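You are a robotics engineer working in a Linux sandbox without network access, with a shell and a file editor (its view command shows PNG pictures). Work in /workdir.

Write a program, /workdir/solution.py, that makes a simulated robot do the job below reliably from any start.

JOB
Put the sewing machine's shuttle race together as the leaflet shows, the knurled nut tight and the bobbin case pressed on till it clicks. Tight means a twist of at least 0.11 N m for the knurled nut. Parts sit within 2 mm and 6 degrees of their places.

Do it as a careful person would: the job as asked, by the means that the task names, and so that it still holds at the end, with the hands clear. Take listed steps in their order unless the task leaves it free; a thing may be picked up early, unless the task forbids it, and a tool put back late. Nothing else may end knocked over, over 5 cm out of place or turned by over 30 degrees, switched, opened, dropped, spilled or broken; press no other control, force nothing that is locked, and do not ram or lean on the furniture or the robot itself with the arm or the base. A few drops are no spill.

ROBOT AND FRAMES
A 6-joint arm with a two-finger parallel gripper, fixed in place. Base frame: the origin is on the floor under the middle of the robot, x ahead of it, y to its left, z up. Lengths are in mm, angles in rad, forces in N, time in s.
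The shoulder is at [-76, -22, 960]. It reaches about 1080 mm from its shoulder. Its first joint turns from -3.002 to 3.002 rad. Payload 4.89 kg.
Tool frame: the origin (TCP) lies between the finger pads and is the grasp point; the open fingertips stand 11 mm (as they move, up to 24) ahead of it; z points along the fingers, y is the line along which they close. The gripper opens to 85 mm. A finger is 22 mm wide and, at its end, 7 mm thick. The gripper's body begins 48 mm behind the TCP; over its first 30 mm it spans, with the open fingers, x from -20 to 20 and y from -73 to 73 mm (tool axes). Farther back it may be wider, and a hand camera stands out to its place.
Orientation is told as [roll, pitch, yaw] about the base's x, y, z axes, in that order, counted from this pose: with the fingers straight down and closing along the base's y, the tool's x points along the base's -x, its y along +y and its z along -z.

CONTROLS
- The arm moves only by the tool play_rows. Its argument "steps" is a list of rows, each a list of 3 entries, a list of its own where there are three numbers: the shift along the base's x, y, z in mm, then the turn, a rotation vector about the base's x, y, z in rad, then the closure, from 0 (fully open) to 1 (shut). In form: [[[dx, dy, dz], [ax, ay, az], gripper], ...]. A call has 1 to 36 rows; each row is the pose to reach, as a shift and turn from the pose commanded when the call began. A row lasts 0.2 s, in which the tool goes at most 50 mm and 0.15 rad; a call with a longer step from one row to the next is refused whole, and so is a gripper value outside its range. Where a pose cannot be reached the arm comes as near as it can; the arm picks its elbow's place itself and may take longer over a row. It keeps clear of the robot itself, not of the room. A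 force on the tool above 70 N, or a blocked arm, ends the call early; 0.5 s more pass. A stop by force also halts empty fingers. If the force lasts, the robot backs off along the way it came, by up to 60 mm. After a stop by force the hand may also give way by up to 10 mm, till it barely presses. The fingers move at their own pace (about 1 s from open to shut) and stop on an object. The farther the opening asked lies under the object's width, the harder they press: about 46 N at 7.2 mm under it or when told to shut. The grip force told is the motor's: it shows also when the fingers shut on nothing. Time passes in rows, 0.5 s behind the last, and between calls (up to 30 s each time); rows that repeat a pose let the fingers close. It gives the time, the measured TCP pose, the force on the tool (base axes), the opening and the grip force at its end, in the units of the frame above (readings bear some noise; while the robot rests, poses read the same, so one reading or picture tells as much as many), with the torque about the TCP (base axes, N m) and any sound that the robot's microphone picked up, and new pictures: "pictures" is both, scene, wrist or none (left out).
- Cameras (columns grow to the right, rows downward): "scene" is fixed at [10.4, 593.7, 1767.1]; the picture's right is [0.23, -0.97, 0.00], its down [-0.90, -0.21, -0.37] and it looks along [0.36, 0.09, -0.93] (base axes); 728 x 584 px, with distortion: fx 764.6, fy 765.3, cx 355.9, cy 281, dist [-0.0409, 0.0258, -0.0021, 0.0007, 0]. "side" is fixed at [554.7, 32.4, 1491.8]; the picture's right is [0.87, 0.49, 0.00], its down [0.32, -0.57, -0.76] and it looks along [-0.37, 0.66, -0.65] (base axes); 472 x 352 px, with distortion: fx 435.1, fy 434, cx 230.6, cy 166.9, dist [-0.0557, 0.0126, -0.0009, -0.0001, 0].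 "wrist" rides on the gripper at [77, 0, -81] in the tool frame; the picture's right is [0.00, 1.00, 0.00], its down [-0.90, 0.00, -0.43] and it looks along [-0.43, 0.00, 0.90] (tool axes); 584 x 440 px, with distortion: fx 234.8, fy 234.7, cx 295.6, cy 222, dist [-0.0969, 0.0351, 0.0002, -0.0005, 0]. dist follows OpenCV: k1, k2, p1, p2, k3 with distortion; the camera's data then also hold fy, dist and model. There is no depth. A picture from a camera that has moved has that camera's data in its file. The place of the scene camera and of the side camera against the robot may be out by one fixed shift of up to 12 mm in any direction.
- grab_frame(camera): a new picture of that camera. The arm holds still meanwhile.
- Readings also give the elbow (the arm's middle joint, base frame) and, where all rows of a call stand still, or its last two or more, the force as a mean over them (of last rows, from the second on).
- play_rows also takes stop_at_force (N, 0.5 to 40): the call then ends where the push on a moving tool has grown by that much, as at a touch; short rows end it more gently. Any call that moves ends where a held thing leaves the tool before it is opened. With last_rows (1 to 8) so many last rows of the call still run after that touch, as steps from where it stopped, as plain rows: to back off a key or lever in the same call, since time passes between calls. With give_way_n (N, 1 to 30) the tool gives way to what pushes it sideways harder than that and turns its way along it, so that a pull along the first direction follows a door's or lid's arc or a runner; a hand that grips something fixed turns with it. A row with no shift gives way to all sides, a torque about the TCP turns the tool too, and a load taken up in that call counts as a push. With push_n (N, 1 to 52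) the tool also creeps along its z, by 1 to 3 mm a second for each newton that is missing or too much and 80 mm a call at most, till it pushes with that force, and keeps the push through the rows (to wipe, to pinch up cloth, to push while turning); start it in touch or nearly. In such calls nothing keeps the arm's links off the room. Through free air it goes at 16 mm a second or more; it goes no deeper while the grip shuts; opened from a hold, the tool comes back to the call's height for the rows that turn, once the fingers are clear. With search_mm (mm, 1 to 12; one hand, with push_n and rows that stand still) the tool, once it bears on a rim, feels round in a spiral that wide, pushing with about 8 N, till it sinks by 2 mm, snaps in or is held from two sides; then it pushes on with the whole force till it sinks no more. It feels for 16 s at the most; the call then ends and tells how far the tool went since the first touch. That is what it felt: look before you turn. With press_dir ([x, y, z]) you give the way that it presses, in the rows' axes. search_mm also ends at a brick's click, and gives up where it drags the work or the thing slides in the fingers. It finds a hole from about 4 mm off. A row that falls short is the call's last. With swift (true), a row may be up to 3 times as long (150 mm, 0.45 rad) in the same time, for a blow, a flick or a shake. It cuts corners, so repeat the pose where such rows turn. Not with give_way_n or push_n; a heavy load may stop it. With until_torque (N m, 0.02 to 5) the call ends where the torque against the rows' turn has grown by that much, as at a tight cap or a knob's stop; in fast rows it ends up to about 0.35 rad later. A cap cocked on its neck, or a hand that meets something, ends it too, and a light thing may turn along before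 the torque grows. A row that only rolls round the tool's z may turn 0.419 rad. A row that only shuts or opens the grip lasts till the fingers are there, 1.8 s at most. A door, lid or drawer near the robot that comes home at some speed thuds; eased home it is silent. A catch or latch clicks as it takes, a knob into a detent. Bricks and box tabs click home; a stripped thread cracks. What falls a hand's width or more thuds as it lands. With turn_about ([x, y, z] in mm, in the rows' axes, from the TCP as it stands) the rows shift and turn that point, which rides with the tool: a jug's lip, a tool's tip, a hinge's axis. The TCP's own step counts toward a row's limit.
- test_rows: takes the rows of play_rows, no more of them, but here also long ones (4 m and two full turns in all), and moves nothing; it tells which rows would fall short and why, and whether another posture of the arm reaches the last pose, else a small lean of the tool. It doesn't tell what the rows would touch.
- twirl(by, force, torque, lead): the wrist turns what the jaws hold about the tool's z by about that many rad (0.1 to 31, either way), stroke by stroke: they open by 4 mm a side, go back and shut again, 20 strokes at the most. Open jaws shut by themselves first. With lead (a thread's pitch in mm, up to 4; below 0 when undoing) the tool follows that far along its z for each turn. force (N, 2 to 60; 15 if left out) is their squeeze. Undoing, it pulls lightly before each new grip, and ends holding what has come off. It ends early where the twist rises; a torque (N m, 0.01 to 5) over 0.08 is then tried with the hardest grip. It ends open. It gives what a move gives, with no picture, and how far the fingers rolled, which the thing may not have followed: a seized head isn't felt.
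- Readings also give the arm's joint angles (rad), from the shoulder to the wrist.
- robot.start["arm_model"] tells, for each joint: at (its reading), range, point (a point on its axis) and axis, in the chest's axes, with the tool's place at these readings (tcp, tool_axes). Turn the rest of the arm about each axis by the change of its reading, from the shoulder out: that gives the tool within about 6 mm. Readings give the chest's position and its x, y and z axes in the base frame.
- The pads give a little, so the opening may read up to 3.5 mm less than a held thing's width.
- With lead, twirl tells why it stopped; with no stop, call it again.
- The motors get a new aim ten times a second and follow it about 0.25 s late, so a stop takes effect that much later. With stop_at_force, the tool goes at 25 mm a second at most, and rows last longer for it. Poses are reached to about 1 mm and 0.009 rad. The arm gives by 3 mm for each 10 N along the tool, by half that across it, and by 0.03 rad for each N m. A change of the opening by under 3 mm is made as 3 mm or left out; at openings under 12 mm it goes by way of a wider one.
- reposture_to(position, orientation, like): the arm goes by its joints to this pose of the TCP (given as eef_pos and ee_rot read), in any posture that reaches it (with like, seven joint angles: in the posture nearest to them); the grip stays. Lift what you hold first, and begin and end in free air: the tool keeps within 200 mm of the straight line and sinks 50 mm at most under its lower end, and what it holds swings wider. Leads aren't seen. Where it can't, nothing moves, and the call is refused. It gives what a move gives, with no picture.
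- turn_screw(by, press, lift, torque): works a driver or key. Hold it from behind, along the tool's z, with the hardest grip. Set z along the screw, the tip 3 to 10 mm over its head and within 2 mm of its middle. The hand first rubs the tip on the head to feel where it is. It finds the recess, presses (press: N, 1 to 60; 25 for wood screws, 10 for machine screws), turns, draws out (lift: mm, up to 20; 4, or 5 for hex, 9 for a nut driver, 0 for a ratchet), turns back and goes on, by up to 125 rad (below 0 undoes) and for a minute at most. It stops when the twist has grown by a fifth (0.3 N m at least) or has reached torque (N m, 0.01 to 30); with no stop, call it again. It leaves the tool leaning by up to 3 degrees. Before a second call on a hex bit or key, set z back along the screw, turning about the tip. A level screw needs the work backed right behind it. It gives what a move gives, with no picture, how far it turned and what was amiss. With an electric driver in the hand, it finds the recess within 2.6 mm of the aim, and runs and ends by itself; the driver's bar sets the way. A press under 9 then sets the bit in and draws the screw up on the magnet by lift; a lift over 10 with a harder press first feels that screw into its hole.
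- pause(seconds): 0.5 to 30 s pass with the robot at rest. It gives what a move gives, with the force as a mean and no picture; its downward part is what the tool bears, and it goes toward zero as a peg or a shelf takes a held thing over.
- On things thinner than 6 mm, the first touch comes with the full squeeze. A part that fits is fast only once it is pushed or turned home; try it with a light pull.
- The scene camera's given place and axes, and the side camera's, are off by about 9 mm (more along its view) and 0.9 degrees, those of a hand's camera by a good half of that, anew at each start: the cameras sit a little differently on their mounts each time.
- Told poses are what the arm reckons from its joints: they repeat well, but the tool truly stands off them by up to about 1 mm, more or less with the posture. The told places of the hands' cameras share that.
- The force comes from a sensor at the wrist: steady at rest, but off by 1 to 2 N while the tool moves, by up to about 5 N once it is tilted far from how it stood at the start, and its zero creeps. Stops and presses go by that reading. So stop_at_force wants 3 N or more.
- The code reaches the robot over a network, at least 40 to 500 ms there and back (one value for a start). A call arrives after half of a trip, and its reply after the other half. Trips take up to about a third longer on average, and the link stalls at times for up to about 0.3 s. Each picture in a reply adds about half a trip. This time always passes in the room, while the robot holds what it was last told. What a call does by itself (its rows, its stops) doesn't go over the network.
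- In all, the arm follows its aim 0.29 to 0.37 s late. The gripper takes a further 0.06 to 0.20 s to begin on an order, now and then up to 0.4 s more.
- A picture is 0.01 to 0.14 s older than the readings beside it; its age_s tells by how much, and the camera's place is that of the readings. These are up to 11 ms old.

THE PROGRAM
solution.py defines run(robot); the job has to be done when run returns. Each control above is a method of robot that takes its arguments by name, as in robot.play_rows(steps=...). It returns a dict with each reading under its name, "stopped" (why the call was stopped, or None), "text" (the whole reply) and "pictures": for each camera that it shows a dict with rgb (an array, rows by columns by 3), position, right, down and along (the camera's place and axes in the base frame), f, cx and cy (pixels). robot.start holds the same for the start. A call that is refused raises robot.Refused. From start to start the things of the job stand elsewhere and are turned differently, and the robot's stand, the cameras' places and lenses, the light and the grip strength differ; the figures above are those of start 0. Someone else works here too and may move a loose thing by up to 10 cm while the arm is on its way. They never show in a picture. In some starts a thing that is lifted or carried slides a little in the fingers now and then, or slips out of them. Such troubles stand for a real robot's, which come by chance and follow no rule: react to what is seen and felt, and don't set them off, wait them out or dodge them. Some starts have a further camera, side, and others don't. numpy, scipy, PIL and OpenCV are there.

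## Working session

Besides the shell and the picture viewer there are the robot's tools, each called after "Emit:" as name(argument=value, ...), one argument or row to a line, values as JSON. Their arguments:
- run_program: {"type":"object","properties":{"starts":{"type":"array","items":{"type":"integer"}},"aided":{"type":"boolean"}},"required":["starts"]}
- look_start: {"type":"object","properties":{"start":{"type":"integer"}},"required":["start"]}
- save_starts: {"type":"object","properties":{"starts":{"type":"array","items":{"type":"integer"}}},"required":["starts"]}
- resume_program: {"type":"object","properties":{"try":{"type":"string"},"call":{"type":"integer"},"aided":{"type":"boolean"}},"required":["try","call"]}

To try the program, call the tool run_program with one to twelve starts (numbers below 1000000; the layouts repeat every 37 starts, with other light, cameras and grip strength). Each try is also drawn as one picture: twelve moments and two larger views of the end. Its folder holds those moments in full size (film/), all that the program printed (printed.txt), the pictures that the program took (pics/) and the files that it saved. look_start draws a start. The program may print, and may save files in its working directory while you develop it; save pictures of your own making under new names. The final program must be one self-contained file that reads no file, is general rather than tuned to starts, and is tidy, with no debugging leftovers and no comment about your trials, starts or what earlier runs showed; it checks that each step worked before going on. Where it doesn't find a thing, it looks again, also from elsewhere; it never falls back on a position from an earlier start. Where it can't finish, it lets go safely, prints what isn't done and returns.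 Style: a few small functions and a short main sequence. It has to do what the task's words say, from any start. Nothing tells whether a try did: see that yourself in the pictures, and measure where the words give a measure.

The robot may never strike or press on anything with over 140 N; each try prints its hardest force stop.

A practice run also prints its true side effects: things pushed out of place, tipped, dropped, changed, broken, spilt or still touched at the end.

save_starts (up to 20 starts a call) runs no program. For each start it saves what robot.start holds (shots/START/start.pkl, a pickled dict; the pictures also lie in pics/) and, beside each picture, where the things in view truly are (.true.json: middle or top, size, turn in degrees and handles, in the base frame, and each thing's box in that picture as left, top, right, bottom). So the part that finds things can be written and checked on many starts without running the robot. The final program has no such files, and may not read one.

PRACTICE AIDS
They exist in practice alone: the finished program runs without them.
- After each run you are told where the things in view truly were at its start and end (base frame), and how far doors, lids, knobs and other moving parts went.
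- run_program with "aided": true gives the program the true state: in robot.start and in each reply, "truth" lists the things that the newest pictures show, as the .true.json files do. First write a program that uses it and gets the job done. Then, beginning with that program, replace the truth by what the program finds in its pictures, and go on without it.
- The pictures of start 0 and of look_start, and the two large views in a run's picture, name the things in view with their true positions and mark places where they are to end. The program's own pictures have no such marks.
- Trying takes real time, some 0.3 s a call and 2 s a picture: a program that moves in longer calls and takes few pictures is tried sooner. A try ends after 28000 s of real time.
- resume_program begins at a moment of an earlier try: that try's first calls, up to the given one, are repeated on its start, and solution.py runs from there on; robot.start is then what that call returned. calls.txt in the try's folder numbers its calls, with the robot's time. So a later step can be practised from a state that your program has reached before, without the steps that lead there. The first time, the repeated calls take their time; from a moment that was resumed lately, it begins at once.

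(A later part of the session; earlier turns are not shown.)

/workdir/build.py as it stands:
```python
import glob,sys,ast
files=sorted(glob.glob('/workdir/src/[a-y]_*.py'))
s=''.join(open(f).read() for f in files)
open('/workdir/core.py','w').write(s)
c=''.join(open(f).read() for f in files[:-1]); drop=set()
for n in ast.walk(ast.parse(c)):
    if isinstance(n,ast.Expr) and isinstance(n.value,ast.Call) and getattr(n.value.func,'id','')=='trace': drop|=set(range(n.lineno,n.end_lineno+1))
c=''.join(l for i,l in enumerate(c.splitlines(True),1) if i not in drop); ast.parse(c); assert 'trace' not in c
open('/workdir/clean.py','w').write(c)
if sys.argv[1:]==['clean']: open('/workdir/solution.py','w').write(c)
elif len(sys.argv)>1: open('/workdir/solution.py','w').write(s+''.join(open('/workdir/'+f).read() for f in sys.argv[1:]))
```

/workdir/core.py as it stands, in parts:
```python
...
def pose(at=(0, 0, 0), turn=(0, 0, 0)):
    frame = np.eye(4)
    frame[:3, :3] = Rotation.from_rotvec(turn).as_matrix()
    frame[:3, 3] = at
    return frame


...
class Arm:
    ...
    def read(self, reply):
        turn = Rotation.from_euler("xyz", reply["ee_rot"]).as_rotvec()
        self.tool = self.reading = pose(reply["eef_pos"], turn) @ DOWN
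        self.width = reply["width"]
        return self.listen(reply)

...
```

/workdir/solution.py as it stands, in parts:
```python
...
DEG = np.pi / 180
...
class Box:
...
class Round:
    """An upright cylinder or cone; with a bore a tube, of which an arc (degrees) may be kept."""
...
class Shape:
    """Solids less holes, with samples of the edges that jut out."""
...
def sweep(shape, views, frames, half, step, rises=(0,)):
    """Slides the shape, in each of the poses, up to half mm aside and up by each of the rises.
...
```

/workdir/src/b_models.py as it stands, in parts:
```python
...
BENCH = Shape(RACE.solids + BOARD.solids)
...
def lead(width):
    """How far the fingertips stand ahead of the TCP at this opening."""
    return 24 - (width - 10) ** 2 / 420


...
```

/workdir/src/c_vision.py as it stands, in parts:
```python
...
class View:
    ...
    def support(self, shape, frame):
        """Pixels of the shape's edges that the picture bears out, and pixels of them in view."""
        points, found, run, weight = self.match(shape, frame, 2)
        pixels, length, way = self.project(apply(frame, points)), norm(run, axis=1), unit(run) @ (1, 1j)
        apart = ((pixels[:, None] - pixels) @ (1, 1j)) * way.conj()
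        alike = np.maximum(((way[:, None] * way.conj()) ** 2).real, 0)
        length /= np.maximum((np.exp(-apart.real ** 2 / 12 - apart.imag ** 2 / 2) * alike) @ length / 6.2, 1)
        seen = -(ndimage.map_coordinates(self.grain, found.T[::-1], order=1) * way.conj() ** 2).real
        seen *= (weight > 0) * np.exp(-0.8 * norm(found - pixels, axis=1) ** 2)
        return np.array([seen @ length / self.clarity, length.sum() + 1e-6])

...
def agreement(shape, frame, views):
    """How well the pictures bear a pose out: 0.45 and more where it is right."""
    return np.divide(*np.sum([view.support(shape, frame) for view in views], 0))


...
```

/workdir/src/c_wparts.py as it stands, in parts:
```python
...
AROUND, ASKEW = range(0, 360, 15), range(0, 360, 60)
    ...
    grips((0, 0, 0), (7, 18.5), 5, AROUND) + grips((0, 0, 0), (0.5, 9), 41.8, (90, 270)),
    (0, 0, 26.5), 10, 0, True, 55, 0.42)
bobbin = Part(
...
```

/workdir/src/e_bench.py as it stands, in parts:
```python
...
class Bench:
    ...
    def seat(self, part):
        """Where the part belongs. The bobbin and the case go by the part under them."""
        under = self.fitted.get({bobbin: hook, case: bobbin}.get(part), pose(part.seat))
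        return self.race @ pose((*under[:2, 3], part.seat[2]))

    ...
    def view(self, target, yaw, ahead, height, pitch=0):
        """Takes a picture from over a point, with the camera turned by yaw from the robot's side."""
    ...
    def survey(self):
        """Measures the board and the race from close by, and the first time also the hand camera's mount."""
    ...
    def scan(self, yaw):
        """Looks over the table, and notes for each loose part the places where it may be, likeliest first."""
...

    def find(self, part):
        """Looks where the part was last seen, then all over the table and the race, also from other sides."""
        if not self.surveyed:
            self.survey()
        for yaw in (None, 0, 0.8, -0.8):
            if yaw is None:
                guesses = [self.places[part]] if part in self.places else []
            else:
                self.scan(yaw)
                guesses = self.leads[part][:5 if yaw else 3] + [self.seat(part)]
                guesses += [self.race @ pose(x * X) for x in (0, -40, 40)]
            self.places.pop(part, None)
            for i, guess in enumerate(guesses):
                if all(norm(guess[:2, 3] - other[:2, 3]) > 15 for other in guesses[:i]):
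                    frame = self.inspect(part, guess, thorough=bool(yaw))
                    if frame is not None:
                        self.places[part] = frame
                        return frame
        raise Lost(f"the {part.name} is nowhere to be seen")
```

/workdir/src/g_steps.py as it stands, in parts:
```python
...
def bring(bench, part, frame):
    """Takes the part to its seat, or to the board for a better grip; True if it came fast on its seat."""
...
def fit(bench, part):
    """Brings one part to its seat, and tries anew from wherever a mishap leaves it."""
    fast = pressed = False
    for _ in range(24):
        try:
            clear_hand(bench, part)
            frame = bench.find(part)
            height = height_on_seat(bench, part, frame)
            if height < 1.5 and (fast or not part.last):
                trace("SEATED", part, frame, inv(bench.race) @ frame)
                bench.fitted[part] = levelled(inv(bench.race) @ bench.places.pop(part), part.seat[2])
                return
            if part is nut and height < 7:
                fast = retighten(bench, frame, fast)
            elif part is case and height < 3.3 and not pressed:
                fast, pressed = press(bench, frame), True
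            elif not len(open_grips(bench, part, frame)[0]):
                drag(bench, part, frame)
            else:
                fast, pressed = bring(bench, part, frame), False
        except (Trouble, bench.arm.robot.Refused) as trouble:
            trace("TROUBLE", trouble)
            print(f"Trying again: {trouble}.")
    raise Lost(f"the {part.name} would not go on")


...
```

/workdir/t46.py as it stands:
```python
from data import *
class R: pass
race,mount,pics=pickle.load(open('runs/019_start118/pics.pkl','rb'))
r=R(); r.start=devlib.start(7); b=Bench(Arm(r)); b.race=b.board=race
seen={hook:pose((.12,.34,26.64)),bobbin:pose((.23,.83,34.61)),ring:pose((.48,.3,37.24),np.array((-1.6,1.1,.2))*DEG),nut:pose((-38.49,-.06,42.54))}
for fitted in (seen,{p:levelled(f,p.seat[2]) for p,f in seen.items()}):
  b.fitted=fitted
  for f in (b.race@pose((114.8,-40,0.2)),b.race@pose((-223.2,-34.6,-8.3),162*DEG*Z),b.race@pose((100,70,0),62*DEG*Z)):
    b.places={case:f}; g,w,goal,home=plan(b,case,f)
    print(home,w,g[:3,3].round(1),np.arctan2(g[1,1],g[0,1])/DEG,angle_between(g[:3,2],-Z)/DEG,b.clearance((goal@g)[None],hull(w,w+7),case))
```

```bash
cd /workdir && python3 - <<'E'
def sub(p,*pairs):
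    s=open(p).read()
    for a,b in pairs:
        assert s.count(a)==1,(p,a,s.count(a)); s=s.replace(a,b)
    open(p,'w').write(s)
sub('src/c_vision.py',
('''return np.array([seen @ length / self.clarity, length.sum() + 1e-6])''','''return np.array([seen @ length / self.clarity, length.sum()])'''),
('''    return np.divide(*np.sum([view.support(shape, frame) for view in views], 0))
''','''    seen, due = np.mean([view.support(shape, frame) for view in views], 0)
    return seen / max(due, 40)
'''))
sub('src/c_wparts.py',("(0, 0, 26.5), 10, 0, True, 55, 0.42)","(0, 0, 26.5), 10, 0, True, 55, 0.47)"))
s=open('src/e_bench.py').read()
old=s[s.index('    def find(self, part):'):s.index('            self.places.pop(part, None)')]
sub('src/e_bench.py',(old,'''    def find(self, part, afresh):
        """Looks where the part was last seen, then all over the table and the race, also from other sides."""
        if not self.surveyed:
            self.survey()
        last = [self.places[part]] if part in self.places else []
        for yaw in (0, 0.8, -0.8) if afresh else (None, 0, 0.8, -0.8):
            guesses = last
            if yaw is not None:
                self.scan(yaw)
                guesses = self.leads[part][:5 if yaw else 3] + (last if afresh or yaw else [])
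                guesses += [self.seat(part)] + [self.race @ pose(x * X) for x in (0, -40, 40)]
'''))
sub('src/g_steps.py',
('''    fast = pressed = False
    for _ in range(24):''','''    fast, pressed, mishaps = False, False, 0
    for _ in range(24):'''),
('''frame = bench.find(part)''','''frame = bench.find(part, afresh=mishaps % 4 == 3)'''),
('''                fast, pressed = bring(bench, part, frame), False
''','''                fast, pressed = bring(bench, part, frame), False
            mishaps = 0
'''),
('''            print(f"Trying again: {trouble}.")
''','''            print(f"Trying again: {trouble}.")
            mishaps += 1
'''))
E
python3 build.py dev.py; cat dev_resume.py | head -30; grep -E "inspect|SEATED|TROUBLE|plan|before" runs/021_start135/log.txt | cut -c1-200 | head -9;  grep -E "inspect|SEATED|TROUBLE|plan|before" runs/021_start147/log.txt | cut -c1-200 | grep nut
```

```text
_fit = fit
def fit(bench, part):
    if part in (hook, bobbin, ring):
        if not bench.calibrated:
            bench.arm.closure = 0; bench.arm.stay(3); bench.arm.move(pose(120 * Z) @ bench.arm.tool)
            bench.board = bench.race = np.array([[0.7071965331807507, 0.7070170177988137, 0.0, 484.0996652518437], [-0.7070170177988138, 0.7071965331807506, 0.0, 654.1497340568795], [0.0, 0.0, 0.9999999999999997, 766.665251223331], [0.0, 0.0, 0.0, 1.0]]); bench.arm.mount = np.array([[0.9999991402884008, 0.001216724932794515, 0.0004888792253768759, -2.627067480778498], [-0.001215198361390718, 0.9999944229343168, -0.00311085088118157, 3.842731990052716], [-0.0004926615486946644, 0.003110254121513388, 0.999995041789657, -6.366470187075677], [0.0, 0.0, 0.0, 1.0]])
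            bench.fitted = {p: pose(p.seat) for p in (hook, bobbin, ring)}; bench.calibrated = True
            bench.places[nut] = bench.race @ pose((-30, -24, 20)); trace(bench)
        return
    _fit(bench, part)
[30 p15 t86] inspect shuttle hook @(-236.0 -48.9 -8.5 | yaw 126.7 tilt 0.0) 0.65  TRUE mid(-238.9 -50.8 1.3) yaw 127 tilt 0
[30 p15 t86] plan shuttle hook tool @(-236.0 -48.9 25.7 | yaw -8.3 tilt 180.0) width 5.00 goal @(0.0 0.0 26.5 | yaw 0.0 tilt 0.0) True  TRUE mid(-238.9 -50.8 1.3) yaw 127 tilt 0
[34 p16 t101] before pick shuttle hook @(-235.9 -48.8 -8.5 | yaw 126.7 tilt 0.0) 0.62 (0.05 -0.09 -0.05 | -0.0 -0.0 -0.0)  TRUE mid(-238.9 -50.8 1.3) yaw 127 tilt 0
[42 p17 t116] TROUBLE the shuttle hook slipped out
[50 p20 t132] inspect shuttle hook @(-30.2 -6.9 46.3 | yaw 7.9 tilt 34.2) 0.65  TRUE mid(-24.0 -5.1 55.3) yaw 10 tilt 35
[50 p20 t132] plan shuttle hook tool @(-11.6 -11.6 74.5 | yaw -9.9 tilt 145.8) width 5.00 goal @(0.0 0.0 26.5 | yaw -0.0 tilt 0.0) True  TRUE mid(-24.0 -5.1 55.3) yaw 10 tilt 35
[55 p21 t151] before pick shuttle hook @(-30.1 -7.2 46.2 | yaw 7.9 tilt 34.2) 0.08 (0.08 -0.36 0.06 | 0.0 -0.0 -0.0)  TRUE mid(-16.2 -0.1 49.3) yaw 4 tilt 35
[55 p21 t151] TROUBLE the shuttle hook is no longer where it was
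[63 p24 t168] inspect shuttle hook @(-21.8 -3.8 40.9 | yaw 3.1 tilt 35.1) 0.64  TRUE mid(-16.5 -0.0 49.3) yaw 4 tilt 35
[184 p75 t601] inspect knurled nut @(-183.9 22.0 0.7 | yaw 74.6 tilt 0.0) 0.54  TRUE mid(-184.3 21.6 8.0) yaw -96 tilt 0
[184 p75 t601] plan knurled nut tool @(-183.9 22.0 28.1 | yaw -90.4 tilt 180.0) width 19.60 goal @(-38.0 -0.0 41.3 | yaw 74.6 tilt 0.0) True  TRUE mid(-184.3 21.6 8.0) yaw -96 tilt 0
[187 p76 t616] before pick knurled nut @(-183.7 22.0 0.7 | yaw 74.7 tilt 0.1) 0.52 (0.06 -0.14 0.01 | -0.0 0.1 0.0)  TRUE mid(-184.3 21.6 8.0) yaw -96 tilt 0
[191 p77 t624] TROUBLE the knurled nut slipped out
[199 p80 t645] inspect knurled nut @(-181.7 23.1 1.1 | yaw 40.0 tilt 0.0) 0.55  TRUE mid(-182.1 23.7 8.0) yaw -89 tilt 0
[199 p80 t645] plan knurled nut tool @(-181.7 23.1 30.0 | yaw -80.0 tilt 180.0) width 19.60 goal @(-38.0 -0.0 41.3 | yaw 40.0 tilt 0.0) True  TRUE mid(-182.1 23.7 8.0) yaw -89 tilt 0
[202 p81 t659] before pick knurled nut @(-181.4 22.9 1.1 | yaw 39.9 tilt 0.1) 0.51 (0.08 -0.29 -0.03 | -0.0 0.1 -0.0)  TRUE mid(-182.1 23.7 8.0) yaw -89 tilt 0
[225 p88 t867] inspect knurled nut @(-37.7 -0.2 42.0 | yaw 44.7 tilt 0.0) 0.48  TRUE mid(-38.7 0.3 49.0) yaw -104 tilt 0
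[225 p88 t867] SEATED knurled nut @(-37.7 -0.2 42.0 | yaw 44.7 tilt 0.0) (-37.72 -0.18 42.03 | -0.0 -0.0 44.7)  TRUE mid(-38.7 0.3 49.0) yaw -104 tilt 0
```

```bash
cd /workdir && python3 build.py clean && wc -l solution.py && awk 'length>120' solution.py | wc -l && awk 'length>120 {print FILENAME": "FNR": "length}' solution.py; python3 -m pyflakes solution.py 2>&1 | head; python3 - <<'E'
import ast
src=open('/workdir/solution.py').read(); t=ast.parse(src)
names=[n.name for n in ast.walk(t) if isinstance(n,(ast.FunctionDef,ast.ClassDef))]
import re
print('unused:',[n for n in names if len(re.findall(r'\b'+n+r'\b',src))<2])
print('longest:',sorted(((n.end_lineno-n.lineno+1,n.name) for n in ast.walk(t) if isinstance(n,ast.FunctionDef)),reverse=True)[:6])
print([l.strip() for l in src.splitlines() if re.search(r'\b(open\(|truth|pickle|start \d|trial|debug)',l)])
E
grep -n "#" solution.py | cut -c1-150
```

```text
1201 solution.py
5
solution.py: 169: 122
solution.py: 189: 124
solution.py: 449: 121
solution.py: 768: 121
solution.py: 938: 121
python3.13: No module named pyflakes
unused: []
longest: [(35, 'sweep'), (24, 'survey'), (24, 'plan'), (24, 'fit'), (24, 'calibrate'), (23, 'in_hand')]
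[]
21:# ---------------------------------------------------------------- poses and shapes
149:# ---------------------------------------------------------------- what the things look like
207:# ---------------------------------------------------------------- vision
428:# ---------------------------------------------------------------- the loose parts
468:    lies: list      # groups of attitudes in which it may be found
469:    twins: list     # turns of it that look much alike
471:    seat: tuple     # its place in the race's frame
472:    entry: float    # the height over its seat at which it first meets the race
473:    last: float     # how much of that it goes only by being screwed or pressed
474:    keyed: bool     # whether it has to face one way on its seat
475:    tipping: float  # the lean (degrees) from which it surely falls back upright
476:    proof: float    # the agreement with the pictures from which it counts as found
576:# ---------------------------------------------------------------- the arm
591:        self.eyepieces = []     # the hand camera's told poses in the tool's frame
592:        self.mount = np.eye(4)  # how it truly sits against its told pose
593:        self.clarity = 1        # how well its pictures show edges: less if they are blurred or grainy
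695:# ---------------------------------------------------------------- the bench
703:        self.places, self.leads = {}, {}  # for loose parts: where each was last seen, and where else it may be
704:        self.fitted = {}                  # for fitted parts: the pose in the race's frame
705:        self.held = None                  # the pose, in the tool's frame, of the part that is carried
706:        self.balked = []                  # tool poses at which the fingers failed to get at the present part
855:        # A seated ring has few edges of its own, but it hides those of the race.
880:# ---------------------------------------------------------------- choosing a grip
882:GAPE = 11  # how much wider than a part the fingers open for it
957:# ---------------------------------------------------------------- handling a part
```

```bash
cd /workdir && for n in 169 189 449 768 938; do sed -n ${n}p solution.py; done
```

```text
BOBBIN = Shape([Round(10.15, (0, 1), bore=2.75), Round(9.8, (1, 10.5), bore=2.75), Round(10.15, (10.5, 11.5), bore=2.75)])
    return Shape([Box((-half, half), (side * (narrow / 2 + inner), side * (wide / 2 + outer)), (back, lead(narrow) - short))
        for aside, depth in product((0, -5, 5, -8, 8) if pitch else (0, -6, 6), np.arange(-3, 9, 1.5 if pitch else 0.5)):
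            hits += sweep(BENCH, [view], [pose(centre, (facing + a * DEG) * Z) for a in range(-75, 76, 3)], 300, 3.5)[:1]
    seats = np.array([seat @ pose(part.last * (part is case) * Z, a * DEG * Z) for a in ([0] if part.keyed else AROUND)])
```

```bash
cd /workdir && python3 - <<'E'
def sub(p,*pairs):
    s=open(p).read()
    for a,b in pairs:
        assert s.count(a)==1,(p,a,s.count(a)); s=s.replace(a,b)
    open(p,'w').write(s)
sub('src/b_models.py',
("BOBBIN = Shape([Round(10.15, (0, 1)","BOBBIN = Shape([\n    Round(10.15, (0, 1)"),
('''    return Shape([Box((-half, half), (side * (narrow / 2 + inner), side * (wide / 2 + outer)), (back, lead(narrow) - short))
''','''    tip = lead(narrow)
    return Shape([Box((-half, half), (side * (narrow / 2 + inner), side * (wide / 2 + outer)), (back, tip - short))
'''))
sub('src/c_wparts.py',
('''        for aside, depth in product((0, -5, 5, -8, 8) if pitch else (0, -6, 6), np.arange(-3, 9, 1.5 if pitch else 0.5)):
''','''        asides, step = ((0, -5, 5, -8, 8), 1.5) if pitch else ((0, -6, 6), 0.5)
        for aside, depth in product(asides, np.arange(-3, 9, step)):
'''))
sub('src/e_bench.py',
('''            hits += sweep(BENCH, [view], [pose(centre, (facing + a * DEG) * Z) for a in range(-75, 76, 3)], 300, 3.5)[:1]
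''','''            guesses = [pose(centre, (facing + a * DEG) * Z) for a in range(-75, 76, 3)]
            hits += sweep(BENCH, [view], guesses, 300, 3.5)[:1]
'''))
sub('src/f_plan.py',
('''    seats = np.array([seat @ pose(part.last * (part is case) * Z, a * DEG * Z) for a in ([0] if part.keyed else AROUND)])
''','''    released = part.last * Z if part is case else 0 * Z
    seats = np.array([seat @ pose(released, a * DEG * Z) for a in ([0] if part.keyed else AROUND)])
'''))
E
python3 build.py clean && awk 'length>120' solution.py | wc -l && OMP_NUM_THREADS=1 python3 t46.py && python3 -c "import solution; print(solution.run)" && md5sum solution.py
```

```text
0
True 24.5 [ 3.  -5.2 32.9] -150.00000000000003 0.0 [2.02198744]
True 24.5 [ 4.2 -4.2 33.4] 44.99999999999998 0.0 [2.11020061]
True 24.5 [ 3.  -5.2 32.9] -150.00000000000003 0.0 [2.02198744]
True 24.5 [ 3.  -5.2 31.4] -150.00000000000003 0.0 [2.09999981]
True 24.5 [-0.  -0.  33.4] 149.99999999999997 0.0 [2.10000054]
True 24.5 [-0.  -0.  32.9] 149.99999999999997 0.0 [1.69999981]
<function run at 0x7f4f85b16a20>
91639f99b9f3019b8e5c170382289bec  solution.py
```

Emit:
run_program(
  starts=[1000,1001,1002,1003,1004,1005,1006,1007,1008,1009,1010,1011],
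)

```text
start 1000: the program ran to its end; ended at 688 s after 227 calls; force stops 0; side effects: none; picture: runs/022_start1000/film.png
truly, at the start (base frame, mm): shuttle hook middle [807.0, 185.0, 777.0], turned -178.0 degrees; orange bobbin middle [855.0, 220.0, 781.0], turned -90.0 degrees; race ring middle [841.0, -105.0, 770.0], turned 77.0 degrees; knurled nut middle [813.0, -8.0, 775.0], turned 30.0 degrees; bobbin case middle [967.0, 313.0, 776.0], turned 132.0 degrees
truly, at the end (base frame, mm): shuttle hook middle [909.0, 120.0, 803.0], turned -91.0 degrees; orange bobbin middle [905.0, 120.0, 806.0], turned -90.0 degrees; race ring middle [905.0, 120.0, 809.0], turned -90.0 degrees; knurled nut middle [906.0, 158.0, 816.0], turned 17.0 degrees; bobbin case middle [912.0, 120.0, 809.0], turned -89.0 degrees; shuttle race block middle [905.0, 120.0, 792.0], turned -90.0 degrees; shuttle race work board middle [895.0, 120.0, 768.0], turned -90.0 degrees; shuttle race leaflet middle [1150.0, 210.0, 891.0], turned -90.0 degrees; left table drawer middle [911.0, 250.0, 666.0], slid to 0.0 (shut 0.0, open 240.0)
truly, parts that move: left table drawer slides from 0 (shut) to 240 (open) mm: 0 at the start, 0 to 0 on the way, 0 at the end; table leaf turns from 0 (shut) to 119 (open) degrees: -0 at the start, -0 to -0 on the way, -0 at the end; needle bar slides from -3 (shut) to 29 (open) mm: 29 at the start, 29 to 29 on the way, 29 at the end; presser foot slides from 0 (shut) to 10 (open) mm: 1 at the start, 1 to 1 on the way, 1 at the end
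The shuttle race is together.

start 1001: the program ran to its end; ended at 768 s after 254 calls; force stops 0; side effects: none; picture: runs/022_start1001/film.png
truly, at the start (base frame, mm): shuttle hook middle [680.0, 427.0, 777.0], turned 23.0 degrees; orange bobbin middle [484.0, 654.0, 781.0], turned -45.0 degrees; race ring middle [770.0, 506.0, 771.0], turned -137.0 degrees; knurled nut middle [589.0, 500.0, 775.0], turned 1.0 degrees; bobbin case middle [379.0, 744.0, 767.0], turned -125.0 degrees
truly, at the end (base frame, mm): shuttle hook middle [593.0, 622.0, 803.0], turned -47.0 degrees; orange bobbin middle [590.0, 620.0, 806.0], turned -47.0 degrees; race ring middle [590.0, 620.0, 809.0], turned -45.0 degrees; knurled nut middle [564.0, 646.0, 816.0], turned -6.0 degrees; bobbin case middle [595.0, 625.0, 809.0], turned -44.0 degrees; shuttle race block middle [590.0, 619.0, 792.0], turned -45.0 degrees; shuttle race work board middle [583.0, 612.0, 768.0], turned -45.0 degrees; shuttle race leaflet middle [705.0, 849.0, 891.0], turned -44.0 degrees; left table drawer middle [503.0, 715.0, 666.0], slid to 0.0 (shut 0.0, open 240.0); phone pouch middle [980.0, 710.0, 765.0], its own corners [[843.0, 623.0, 759.0], [910.0, 557.0, 759.0], [1106.0, 744.0, 761.0], [1027.0, 849.0, 764.0]], 100% lying open
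truly, parts that move: left table drawer slides from 0 (shut) to 240 (open) mm: 0 at the start, 0 to 0 on the way, 0 at the end; table leaf turns from 0 (shut) to 119 (open) degrees: -0 at the start, -0 to -0 on the way, -0 at the end; needle bar slides from -3 (shut) to 29 (open) mm: 29 at the start, 29 to 29 on the way, 29 at the end; slide plate slides from 0 (shut) to 52 (open) mm: 0 at the start, 0 to 0 on the way, 0 at the end; presser foot slides from 0 (shut) to 10 (open) mm: 1 at the start, 1 to 1 on the way, 1 at the end; thread take-up lever slides from -35 (shut) to 12 (open) mm: -35 at the start, -35 to -35 on the way, -35 at the end; thread tension dial turns from -120 (shut) to 120 (open) degrees: 0 at the start, 0 to 0 on the way, 0 at the end
The shuttle race is together.

start 1002: the program ran to its end; ended at 1308 s after 342 calls; force stops 0; side effects: none; picture: runs/022_start1002/film.png
truly, at the start (base frame, mm): shuttle hook middle [484.0, 586.0, 777.0], turned -57.0 degrees; orange bobbin middle [378.0, 760.0, 781.0], turned -45.0 degrees; race ring middle [402.0, 685.0, 773.0], turned -48.0 degrees; knurled nut middle [621.0, 539.0, 766.0], turned -129.0 degrees; bobbin case middle [256.0, 855.0, 767.0], turned 149.0 degrees
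truly, at the end (base frame, mm): shuttle hook middle [487.0, 728.0, 803.0], turned -45.0 degrees; orange bobbin middle [484.0, 726.0, 806.0], turned -46.0 degrees; race ring middle [484.0, 725.0, 809.0], turned -45.0 degrees; knurled nut middle [457.0, 752.0, 816.0], turned 4.0 degrees; bobbin case middle [489.0, 730.0, 809.0], turned -44.0 degrees; shuttle race block middle [484.0, 725.0, 792.0], turned -45.0 degrees; shuttle race work board middle [477.0, 718.0, 768.0], turned -45.0 degrees; shuttle race leaflet middle [593.0, 962.0, 891.0], turned -45.0 degrees; left table drawer middle [397.0, 821.0, 666.0], slid to 0.0 (shut 0.0, open 240.0); phone pouch middle [874.0, 816.0, 765.0], its own corners [[737.0, 730.0, 759.0], [804.0, 663.0, 759.0], [1000.0, 850.0, 761.0], [921.0, 956.0, 764.0]], 100% lying open
truly, parts that move: left table drawer slides from 0 (shut) to 240 (open) mm: 0 at the start, 0 to 0 on the way, 0 at the end; table leaf turns from 0 (shut) to 119 (open) degrees: -0 at the start, -0 to -0 on the way, -0 at the end; needle bar slides from -3 (shut) to 29 (open) mm: 29 at the start, 29 to 29 on the way, 29 at the end; foot pressure screw turns from -180 (shut) to 180 (open) degrees: 0 at the start, 0 to 0 on the way, 0 at the end; slide plate slides from 0 (shut) to 52 (open) mm: 0 at the start, 0 to 0 on the way, 0 at the end; presser foot slides from 0 (shut) to 10 (open) mm: 1 at the start, 1 to 1 on the way, 1 at the end; thread take-up lever slides from -35 (shut) to 12 (open) mm: -35 at the start, -35 to -35 on the way, -35 at the end; thread tension dial turns from -120 (shut) to 120 (open) degrees: 0 at the start, 0 to 0 on the way, 0 at the end
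Trying again: the bobbin case slipped out.
Trying again: the bobbin case slipped out.
The shuttle race is together.

start 1003: the program ran to its end; ended at 920 s after 294 calls; force stops 0; side effects: none; picture: runs/022_start1003/film.png
truly, at the start (base frame, mm): shuttle hook middle [320.0, 699.0, 777.0], turned 63.0 degrees; orange bobbin middle [414.0, 654.0, 781.0], turned -45.0 degrees; race ring middle [565.0, 452.0, 773.0], turned 166.0 degrees; knurled nut middle [748.0, 468.0, 766.0], turned 137.0 degrees; bobbin case middle [397.0, 832.0, 767.0], turned -11.0 degrees; shuttle race block middle [520.0, 619.0, 792.0], turned -45.0 degrees; shuttle race work board middle [513.0, 612.0, 768.0], turned -45.0 degrees
truly, at the end (base frame, mm): shuttle hook middle [522.0, 622.0, 803.0], turned -44.0 degrees; orange bobbin middle [520.0, 619.0, 806.0], turned -45.0 degrees; race ring middle [520.0, 619.0, 809.0], turned -46.0 degrees; knurled nut middle [493.0, 646.0, 816.0], turned 124.0 degrees; bobbin case middle [525.0, 624.0, 809.0], turned -44.0 degrees; shuttle race block middle [520.0, 619.0, 792.0], turned -45.0 degrees; shuttle race work board middle [513.0, 612.0, 768.0], turned -45.0 degrees; shuttle race leaflet middle [629.0, 856.0, 891.0], turned -45.0 degrees; left table drawer middle [432.0, 715.0, 666.0], slid to 0.0 (shut 0.0, open 240.0)
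truly, parts that move: left table drawer slides from 0 (shut) to 240 (open) mm: 0 at the start, 0 to 0 on the way, 0 at the end; table leaf turns from 0 (shut) to 119 (open) degrees: -0 at the start, -0 to -0 on the way, -0 at the end; stitch length lever turns from 30 (shut) to -28 (open) degrees: 22 at the start, 22 to 22 on the way, 22 at the end; needle bar slides from -3 (shut) to 29 (open) mm: 29 at the start, 29 to 29 on the way, 29 at the end
Trying again: the shuttle hook slipped out.
Trying again: the race ring slipped out.
The shuttle race is together.

start 1004: the program ran to its end; ended at 936 s after 280 calls; force stops 0; side effects: none; picture: runs/022_start1004/film.png
truly, at the start (base frame, mm): shuttle hook middle [416.0, 439.0, 777.0], turned -107.0 degrees; orange bobbin middle [343.0, 583.0, 781.0], turned -45.0 degrees; race ring middle [525.0, 391.0, 773.0], turned 179.0 degrees; knurled nut middle [683.0, 505.0, 766.0], turned 35.0 degrees; bobbin case middle [515.0, 588.0, 776.0], turned -131.0 degrees; shuttle race block middle [449.0, 548.0, 792.0], turned -45.0 degrees; shuttle race work board middle [442.0, 541.0, 768.0], turned -45.0 degrees
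truly, at the end (base frame, mm): shuttle hook middle [452.0, 551.0, 803.0], turned -44.0 degrees; orange bobbin middle [449.0, 548.0, 806.0], turned -45.0 degrees; race ring middle [449.0, 548.0, 809.0], turned -45.0 degrees; knurled nut middle [422.0, 575.0, 816.0], turned 11.0 degrees; bobbin case middle [454.0, 553.0, 809.0], turned -43.0 degrees; shuttle race block middle [449.0, 548.0, 792.0], turned -45.0 degrees; shuttle race work board middle [442.0, 541.0, 768.0], turned -45.0 degrees; shuttle race leaflet middle [558.0, 785.0, 891.0], turned -45.0 degrees; left table drawer middle [361.0, 645.0, 666.0], slid to 0.0 (shut 0.0, open 240.0); phone pouch middle [838.0, 640.0, 765.0], its own corners [[702.0, 553.0, 759.0], [768.0, 486.0, 759.0], [965.0, 673.0, 761.0], [886.0, 779.0, 764.0]], 100% lying open
truly, parts that move: left table drawer slides from 0 (shut) to 240 (open) mm: 0 at the start, 0 to 0 on the way, 0 at the end; table leaf turns from 0 (shut) to 119 (open) degrees: -0 at the start, -0 to -0 on the way, -0 at the end; needle bar slides from -3 (shut) to 29 (open) mm: 29 at the start, 29 to 29 on the way, 29 at the end; thread tension dial turns from -120 (shut) to 120 (open) degrees: 0 at the start, 0 to 0 on the way, 0 at the end; foot pressure screw turns from -180 (shut) to 180 (open) degrees: 0 at the start, 0 to 0 on the way, 0 at the end; presser foot slides from 0 (shut) to 10 (open) mm: 1 at the start, 1 to 1 on the way, 1 at the end; slide plate slides from 0 (shut) to 52 (open) mm: 0 at the start, 0 to 0 on the way, 0 at the end; stitch length lever turns from 30 (shut) to -28 (open) degrees: 22 at the start, 22 to 22 on the way, 22 at the end
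Trying again: the fingers met something on their way to the shuttle hook.
The shuttle race is together.

start 1005: the program ran to its end; ended at 698 s after 232 calls; force stops 0; side effects: none; picture: runs/022_start1005/film.png
truly, at the start (base frame, mm): shuttle hook middle [752.0, 617.0, 768.0], turned 78.0 degrees; orange bobbin middle [449.0, 689.0, 781.0], turned -45.0 degrees; race ring middle [421.0, 778.0, 773.0], turned -6.0 degrees; knurled nut middle [636.0, 486.0, 775.0], turned -134.0 degrees; bobbin case middle [664.0, 685.0, 767.0], turned 162.0 degrees; shuttle race block middle [555.0, 654.0, 792.0], turned -45.0 degrees; shuttle race work board middle [548.0, 647.0, 768.0], turned -45.0 degrees
truly, at the end (base frame, mm): shuttle hook middle [558.0, 657.0, 803.0], turned -47.0 degrees; orange bobbin middle [556.0, 655.0, 806.0], turned -45.0 degrees; race ring middle [555.0, 654.0, 809.0], turned -45.0 degrees; knurled nut middle [529.0, 681.0, 816.0], turned -142.0 degrees; bobbin case middle [560.0, 659.0, 809.0], turned -45.0 degrees; shuttle race block middle [556.0, 654.0, 792.0], turned -45.0 degrees; shuttle race work board middle [548.0, 647.0, 768.0], turned -45.0 degrees; shuttle race leaflet middle [664.0, 891.0, 891.0], turned -45.0 degrees; left table drawer middle [468.0, 750.0, 666.0], slid to 0.0 (shut 0.0, open 240.0); phone pouch middle [945.0, 745.0, 765.0], its own corners [[808.0, 659.0, 759.0], [875.0, 592.0, 759.0], [1071.0, 779.0, 761.0], [992.0, 885.0, 764.0]], 100% lying open
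truly, parts that move: left table drawer slides from 0 (shut) to 240 (open) mm: 0 at the start, 0 to 0 on the way, 0 at the end; table leaf turns from 0 (shut) to 119 (open) degrees: -0 at the start, -0 to -0 on the way, -0 at the end; needle bar slides from -3 (shut) to 29 (open) mm: 29 at the start, 29 to 29 on the way, 29 at the end; foot pressure screw turns from -180 (shut) to 180 (open) degrees: 0 at the start, 0 to 0 on the way, 0 at the end; slide plate slides from 0 (shut) to 52 (open) mm: 0 at the start, 0 to 0 on the way, 0 at the end; presser foot slides from 0 (shut) to 10 (open) mm: 1 at the start, 1 to 1 on the way, 1 at the end; stitch length lever turns from 30 (shut) to -28 (open) degrees: 22 at the start, 22 to 22 on the way, 22 at the end; thread take-up lever slides from -35 (shut) to 12 (open) mm: -35 at the start, -35 to -35 on the way, -35 at the end
The shuttle race is together.

start 1006: the program ran to its end; ended at 817 s after 250 calls; force stops 0; side effects: none; picture: runs/022_start1006/film.png
truly, at the start (base frame, mm): shuttle hook middle [522.0, 711.0, 768.0], turned -53.0 degrees; orange bobbin middle [308.0, 689.0, 781.0], turned -45.0 degrees; race ring middle [564.0, 519.0, 773.0], turned 166.0 degrees; knurled nut middle [436.0, 728.0, 775.0], turned 115.0 degrees; bobbin case middle [224.0, 783.0, 767.0], turned 118.0 degrees
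truly, at the end (base frame, mm): shuttle hook middle [415.0, 657.0, 803.0], turned -44.0 degrees; orange bobbin middle [413.0, 654.0, 806.0], turned -45.0 degrees; race ring middle [414.0, 654.0, 809.0], turned -45.0 degrees; knurled nut middle [386.0, 680.0, 816.0], turned -33.0 degrees; bobbin case middle [418.0, 659.0, 809.0], turned -46.0 degrees; shuttle race block middle [413.0, 654.0, 792.0], turned -45.0 degrees; shuttle race work board middle [407.0, 647.0, 768.0], turned -45.0 degrees; shuttle race leaflet middle [523.0, 891.0, 891.0], turned -45.0 degrees; left table drawer middle [326.0, 750.0, 666.0], slid to 0.0 (shut 0.0, open 240.0)
truly, parts that move: left table drawer slides from 0 (shut) to 240 (open) mm: 0 at the start, 0 to 0 on the way, 0 at the end; table leaf turns from 0 (shut) to 119 (open) degrees: -0 at the start, -0 to -0 on the way, -0 at the end; needle bar slides from -3 (shut) to 29 (open) mm: 29 at the start, 29 to 29 on the way, 29 at the end; presser foot slides from 0 (shut) to 10 (open) mm: 1 at the start, 1 to 1 on the way, 1 at the end; slide plate slides from 0 (shut) to 52 (open) mm: 0 at the start, 0 to 0 on the way, 0 at the end; stitch length lever turns from 30 (shut) to -28 (open) degrees: 22 at the start, 22 to 22 on the way, 22 at the end
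Trying again: the shuttle hook slipped out.
The shuttle race is together.

start 1007: the program ran to its end; ended at 1119 s after 377 calls; force stops 0; side effects: none; picture: runs/022_start1007/film.png
truly, at the start (base frame, mm): shuttle hook middle [281.0, 805.0, 768.0], turned 0.0 degrees; orange bobbin middle [378.0, 689.0, 781.0], turned -45.0 degrees; race ring middle [706.0, 556.0, 769.0], turned -139.0 degrees; knurled nut middle [686.0, 625.0, 766.0], turned -14.0 degrees; bobbin case middle [476.0, 785.0, 776.0], turned 55.0 degrees
truly, at the end (base frame, mm): shuttle hook middle [488.0, 657.0, 803.0], turned -46.0 degrees; orange bobbin middle [486.0, 654.0, 806.0], turned -50.0 degrees; race ring middle [485.0, 654.0, 809.0], turned -45.0 degrees; knurled nut middle [458.0, 681.0, 816.0], turned -40.0 degrees; bobbin case middle [491.0, 659.0, 809.0], turned -45.0 degrees; shuttle race block middle [485.0, 654.0, 792.0], turned -45.0 degrees; shuttle race work board middle [477.0, 647.0, 768.0], turned -45.0 degrees; shuttle race leaflet middle [594.0, 891.0, 891.0], turned -45.0 degrees; left table drawer middle [397.0, 750.0, 666.0], slid to 0.0 (shut 0.0, open 240.0)
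truly, parts that move: left table drawer slides from 0 (shut) to 240 (open) mm: 0 at the start, 0 to 0 on the way, 0 at the end; table leaf turns from 0 (shut) to 119 (open) degrees: -0 at the start, -0 to -0 on the way, -0 at the end; thread take-up lever slides from -35 (shut) to 12 (open) mm: -35 at the start, -35 to -35 on the way, -35 at the end; needle bar slides from -3 (shut) to 29 (open) mm: 29 at the start, 29 to 29 on the way, 29 at the end; thread tension dial turns from -120 (shut) to 120 (open) degrees: 0 at the start, 0 to 0 on the way, 0 at the end; foot pressure screw turns from -180 (shut) to 180 (open) degrees: 0 at the start, 0 to 0 on the way, 0 at the end; presser foot slides from 0 (shut) to 10 (open) mm: 1 at the start, 1 to 1 on the way, 1 at the end; slide plate slides from 0 (shut) to 52 (open) mm: 0 at the start, 0 to 0 on the way, 0 at the end
Trying again: the race ring slipped out.
The shuttle race is together.

start 1008: the program ran to its end; ended at 666 s after 209 calls; force stops 0; side effects: none; picture: runs/022_start1008/film.png
truly, at the start (base frame, mm): shuttle hook middle [372.0, 787.0, 768.0], turned -14.0 degrees; orange bobbin middle [414.0, 654.0, 781.0], turned -45.0 degrees; race ring middle [578.0, 685.0, 773.0], turned -39.0 degrees; knurled nut middle [431.0, 752.0, 775.0], turned -5.0 degrees; bobbin case middle [484.0, 548.0, 776.0], turned 133.0 degrees; shuttle race block middle [520.0, 619.0, 792.0], turned -45.0 degrees; shuttle race work board middle [513.0, 612.0, 768.0], turned -45.0 degrees; left table drawer middle [432.0, 715.0, 666.0], slid to 0.0 (shut 0.0, open 240.0)
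truly, at the end (base frame, mm): shuttle hook middle [523.0, 622.0, 803.0], turned -48.0 degrees; orange bobbin middle [520.0, 620.0, 806.0], turned -46.0 degrees; race ring middle [520.0, 619.0, 809.0], turned -45.0 degrees; knurled nut middle [493.0, 646.0, 816.0], turned -16.0 degrees; bobbin case middle [525.0, 624.0, 809.0], turned -46.0 degrees; shuttle race block middle [520.0, 619.0, 792.0], turned -45.0 degrees; shuttle race work board middle [513.0, 612.0, 768.0], turned -45.0 degrees; shuttle race leaflet middle [629.0, 856.0, 891.0], turned -45.0 degrees; left table drawer middle [432.0, 715.0, 666.0], slid to 0.0 (shut 0.0, open 240.0)
truly, parts that move: left table drawer slides from 0 (shut) to 240 (open) mm: 0 at the start, 0 to 0 on the way, 0 at the end; table leaf turns from 0 (shut) to 119 (open) degrees: -0 at the start, -0 to -0 on the way, -0 at the end; needle bar slides from -3 (shut) to 29 (open) mm: 29 at the start, 29 to 29 on the way, 29 at the end; foot pressure screw turns from -180 (shut) to 180 (open) degrees: 0 at the start, 0 to 0 on the way, 0 at the end; presser foot slides from 0 (shut) to 10 (open) mm: 1 at the start, 1 to 1 on the way, 1 at the end; stitch length lever turns from 30 (shut) to -28 (open) degrees: 22 at the start, 22 to 22 on the way, 22 at the end
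The shuttle race is together.

start 1009: the program ran to its end; ended at 1003 s after 308 calls; force stops 0; side effects: none; picture: runs/022_start1009/film.png
truly, at the start (base frame, mm): shuttle hook middle [440.0, 745.0, 777.0], turned 165.0 degrees; orange bobbin middle [343.0, 654.0, 781.0], turned -45.0 degrees; race ring middle [607.0, 455.0, 769.0], turned 92.0 degrees; knurled nut middle [494.0, 725.0, 767.0], turned 137.0 degrees; bobbin case middle [352.0, 793.0, 776.0], turned -8.0 degrees; shuttle race block middle [449.0, 619.0, 792.0], turned -45.0 degrees
truly, at the end (base frame, mm): shuttle hook middle [451.0, 622.0, 803.0], turned -42.0 degrees; orange bobbin middle [449.0, 620.0, 806.0], turned -46.0 degrees; race ring middle [449.0, 620.0, 809.0], turned -45.0 degrees; knurled nut middle [422.0, 646.0, 816.0], turned 91.0 degrees; bobbin case middle [454.0, 624.0, 809.0], turned -44.0 degrees; shuttle race block middle [449.0, 619.0, 792.0], turned -45.0 degrees; shuttle race work board middle [442.0, 612.0, 768.0], turned -45.0 degrees; shuttle race leaflet middle [558.0, 856.0, 891.0], turned -45.0 degrees; left table drawer middle [362.0, 715.0, 666.0], slid to 0.0 (shut 0.0, open 240.0); phone pouch middle [839.0, 710.0, 765.0], its own corners [[702.0, 623.0, 759.0], [768.0, 557.0, 759.0], [965.0, 744.0, 761.0], [886.0, 849.0, 764.0]], 100% lying open
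truly, parts that move: left table drawer slides from 0 (shut) to 240 (open) mm: 0 at the start, 0 to 0 on the way, 0 at the end; table leaf turns from 0 (shut) to 119 (open) degrees: -0 at the start, -0 to -0 on the way, -0 at the end; needle bar slides from -3 (shut) to 29 (open) mm: 29 at the start, 29 to 29 on the way, 29 at the end; thread tension dial turns from -120 (shut) to 120 (open) degrees: 0 at the start, 0 to 0 on the way, 0 at the end; foot pressure screw turns from -180 (shut) to 180 (open) degrees: 0 at the start, 0 to 0 on the way, 0 at the end; presser foot slides from 0 (shut) to 10 (open) mm: 1 at the start, 1 to 1 on the way, 1 at the end; slide plate slides from 0 (shut) to 52 (open) mm: 0 at the start, 0 to 0 on the way, 0 at the end; stitch length lever turns from 30 (shut) to -28 (open) degrees: 22 at the start, 22 to 22 on the way, 22 at the end
Trying again: the knurled nut slipped out.
The shuttle race is together.

start 1010: the program ran to its end; ended at 844 s after 269 calls; force stops 0; side effects: none; picture: runs/022_start1010/film.png
truly, at the start (base frame, mm): shuttle hook middle [966.0, 176.0, 777.0], turned -110.0 degrees; orange bobbin middle [855.0, 120.0, 781.0], turned -90.0 degrees; race ring middle [887.0, -201.0, 769.0], turned -8.0 degrees; knurled nut middle [879.0, -140.0, 775.0], turned 139.0 degrees; bobbin case middle [874.0, 229.0, 767.0], turned 147.0 degrees
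truly, at the end (base frame, mm): shuttle hook middle [909.0, 21.0, 803.0], turned -86.0 degrees; orange bobbin middle [906.0, 20.0, 806.0], turned -89.0 degrees; race ring middle [905.0, 21.0, 809.0], turned -90.0 degrees; knurled nut middle [905.0, 58.0, 816.0], turned 134.0 degrees; bobbin case middle [913.0, 21.0, 809.0], turned -89.0 degrees; shuttle race block middle [905.0, 20.0, 792.0], turned -90.0 degrees; shuttle race work board middle [895.0, 20.0, 768.0], turned -90.0 degrees; shuttle race leaflet middle [1150.0, 110.0, 891.0], turned -90.0 degrees; left table drawer middle [911.0, 150.0, 666.0], slid to 0.0 (shut 0.0, open 240.0); phone pouch middle [1245.0, -191.0, 765.0], its own corners [[1087.0, -156.0, 759.0], [1087.0, -250.0, 759.0], [1358.0, -257.0, 761.0], [1377.0, -126.0, 764.0]], 100% lying open
truly, parts that move: left table drawer slides from 0 (shut) to 240 (open) mm: 0 at the start, 0 to 0 on the way, 0 at the end; table leaf turns from 0 (shut) to 119 (open) degrees: -0 at the start, -0 to -0 on the way, -0 at the end; thread take-up lever slides from -35 (shut) to 12 (open) mm: -35 at the start, -35 to -35 on the way, -35 at the end; needle bar slides from -3 (shut) to 29 (open) mm: 29 at the start, 29 to 29 on the way, 29 at the end; thread tension dial turns from -120 (shut) to 120 (open) degrees: 0 at the start, 0 to 0 on the way, 0 at the end; foot pressure screw turns from -180 (shut) to 180 (open) degrees: 0 at the start, 0 to 0 on the way, 0 at the end; slide plate slides from 0 (shut) to 52 (open) mm: 0 at the start, 0 to 0 on the way, 0 at the end; presser foot slides from 0 (shut) to 10 (open) mm: 1 at the start, 1 to 1 on the way, 1 at the end
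The shuttle race is together.

start 1011: the program ran to its end; ended at 909 s after 272 calls; force stops 0; side effects: none; picture: runs/022_start1011/film.png
truly, at the start (base frame, mm): shuttle hook middle [201.0, 782.0, 768.0], turned 16.0 degrees; orange bobbin middle [308.0, 689.0, 781.0], turned -45.0 degrees; race ring middle [573.0, 612.0, 773.0], turned 162.0 degrees; knurled nut middle [460.0, 766.0, 767.0], turned -52.0 degrees; bobbin case middle [436.0, 499.0, 776.0], turned -123.0 degrees
truly, at the end (base frame, mm): shuttle hook middle [416.0, 657.0, 803.0], turned -45.0 degrees; orange bobbin middle [414.0, 655.0, 806.0], turned -45.0 degrees; race ring middle [414.0, 654.0, 809.0], turned -45.0 degrees; knurled nut middle [387.0, 681.0, 816.0], turned -44.0 degrees; bobbin case middle [418.0, 659.0, 809.0], turned -44.0 degrees; shuttle race block middle [414.0, 654.0, 792.0], turned -45.0 degrees; shuttle race work board middle [407.0, 647.0, 768.0], turned -45.0 degrees; shuttle race leaflet middle [523.0, 891.0, 891.0], turned -45.0 degrees; left table drawer middle [326.0, 750.0, 666.0], slid to 0.0 (shut 0.0, open 240.0)
truly, parts that move: left table drawer slides from 0 (shut) to 240 (open) mm: 0 at the start, 0 to 0 on the way, 0 at the end; table leaf turns from 0 (shut) to 119 (open) degrees: -0 at the start, -0 to -0 on the way, -0 at the end; needle bar slides from -3 (shut) to 29 (open) mm: 29 at the start, 29 to 29 on the way, 29 at the end; slide plate slides from 0 (shut) to 52 (open) mm: 0 at the start, 0 to 0 on the way, 0 at the end; presser foot slides from 0 (shut) to 10 (open) mm: 1 at the start, 1 to 1 on the way, 1 at the end; stitch length lever turns from 30 (shut) to -28 (open) degrees: 22 at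 the start, 22 to 22 on the way, 22 at the end
Trying again: the shuttle hook slipped out.
The shuttle race is together.
```

```bash
cd /workdir && md5sum solution.py && ls runs/022_start1001 runs/022_start1001/film | tr '\n' ' '; echo; head -c 900 runs/022_start1001/calls.txt; echo ...; for d in runs/022_*; do echo "$d twirls $(grep -c twirl $d/calls.txt) pics $(ls $d/pics | grep -c png)"; done; grep -n twirl runs/022_start1002/calls.txt | cut -c1-260
```

```text
91639f99b9f3019b8e5c170382289bec  solution.py
runs/022_start1001: calls.txt film film.png pics printed.txt solution.py  runs/022_start1001/film: 00_0s.png 01_18s.png 02_48s.png 03_81s.png 04_108s.png 05_140s.png 06_190s.png 07_252s.png 08_324s.png 09_516s.png 10_640s.png 11_768s.png 
1 0.1 s grab_frame
2 7.1 s play_rows
3 7.2 s grab_frame
4 12.6 s play_rows
5 12.6 s grab_frame
6 17.8 s play_rows
7 20.1 s play_rows
8 20.2 s grab_frame
9 23.6 s play_rows
10 23.6 s grab_frame
11 28.0 s play_rows
12 28.1 s grab_frame
13 34.0 s play_rows
14 34.1 s grab_frame
15 39.7 s play_rows
16 39.8 s grab_frame
17 47.6 s play_rows
18 47.8 s grab_frame
19 53.1 s play_rows
20 53.2 s grab_frame
21 59.5 s play_rows
22 59.5 s grab_frame
23 63.8 s play_rows
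24 63.8 s grab_frame
25 71.6 s play_rows
26 71.8 s grab_frame
27 76.2 s play_rows
28 76.3 s grab_frame
29 80.7 s play_rows
30 80.8 s grab_frame
31 90.2 s play_rows
32 92.9 s play_rows
33 93.0 s grab_frame
34 94.8 s play_rows
35 96.5 s play_rows
36 96.6 s grab_frame
37 98.2 s play_rows
38 99.2 s play_rows
39 102.2 s play_rows
40 103.1 s play_rows
41 105.4 s play_rows
42 106.3 s play_rows
43 106.3 s grab_frame
44 108.0 s play_rows
45 108.0...
runs/022_start1000 twirls 3 pics 80
runs/022_start1001 twirls 3 pics 86
runs/022_start1002 twirls 9 pics 111
runs/022_start1003 twirls 3 pics 95
runs/022_start1004 twirls 3 pics 105
runs/022_start1005 twirls 3 pics 80
runs/022_start1006 twirls 3 pics 88
runs/022_start1007 twirls 3 pics 138
runs/022_start1008 twirls 3 pics 73
runs/022_start1009 twirls 3 pics 105
runs/022_start1010 twirls 3 pics 102
runs/022_start1011 twirls 3 pics 90
144:144 392.6 s twirl
145:145 454.8 s twirl
146:146 491.4 s twirl
163:163 593.6 s twirl
164:164 657.2 s twirl
165:165 718.3 s twirl
194:194 836.4 s twirl
195:195 900.4 s twirl
196:196 935.3 s twirl
```

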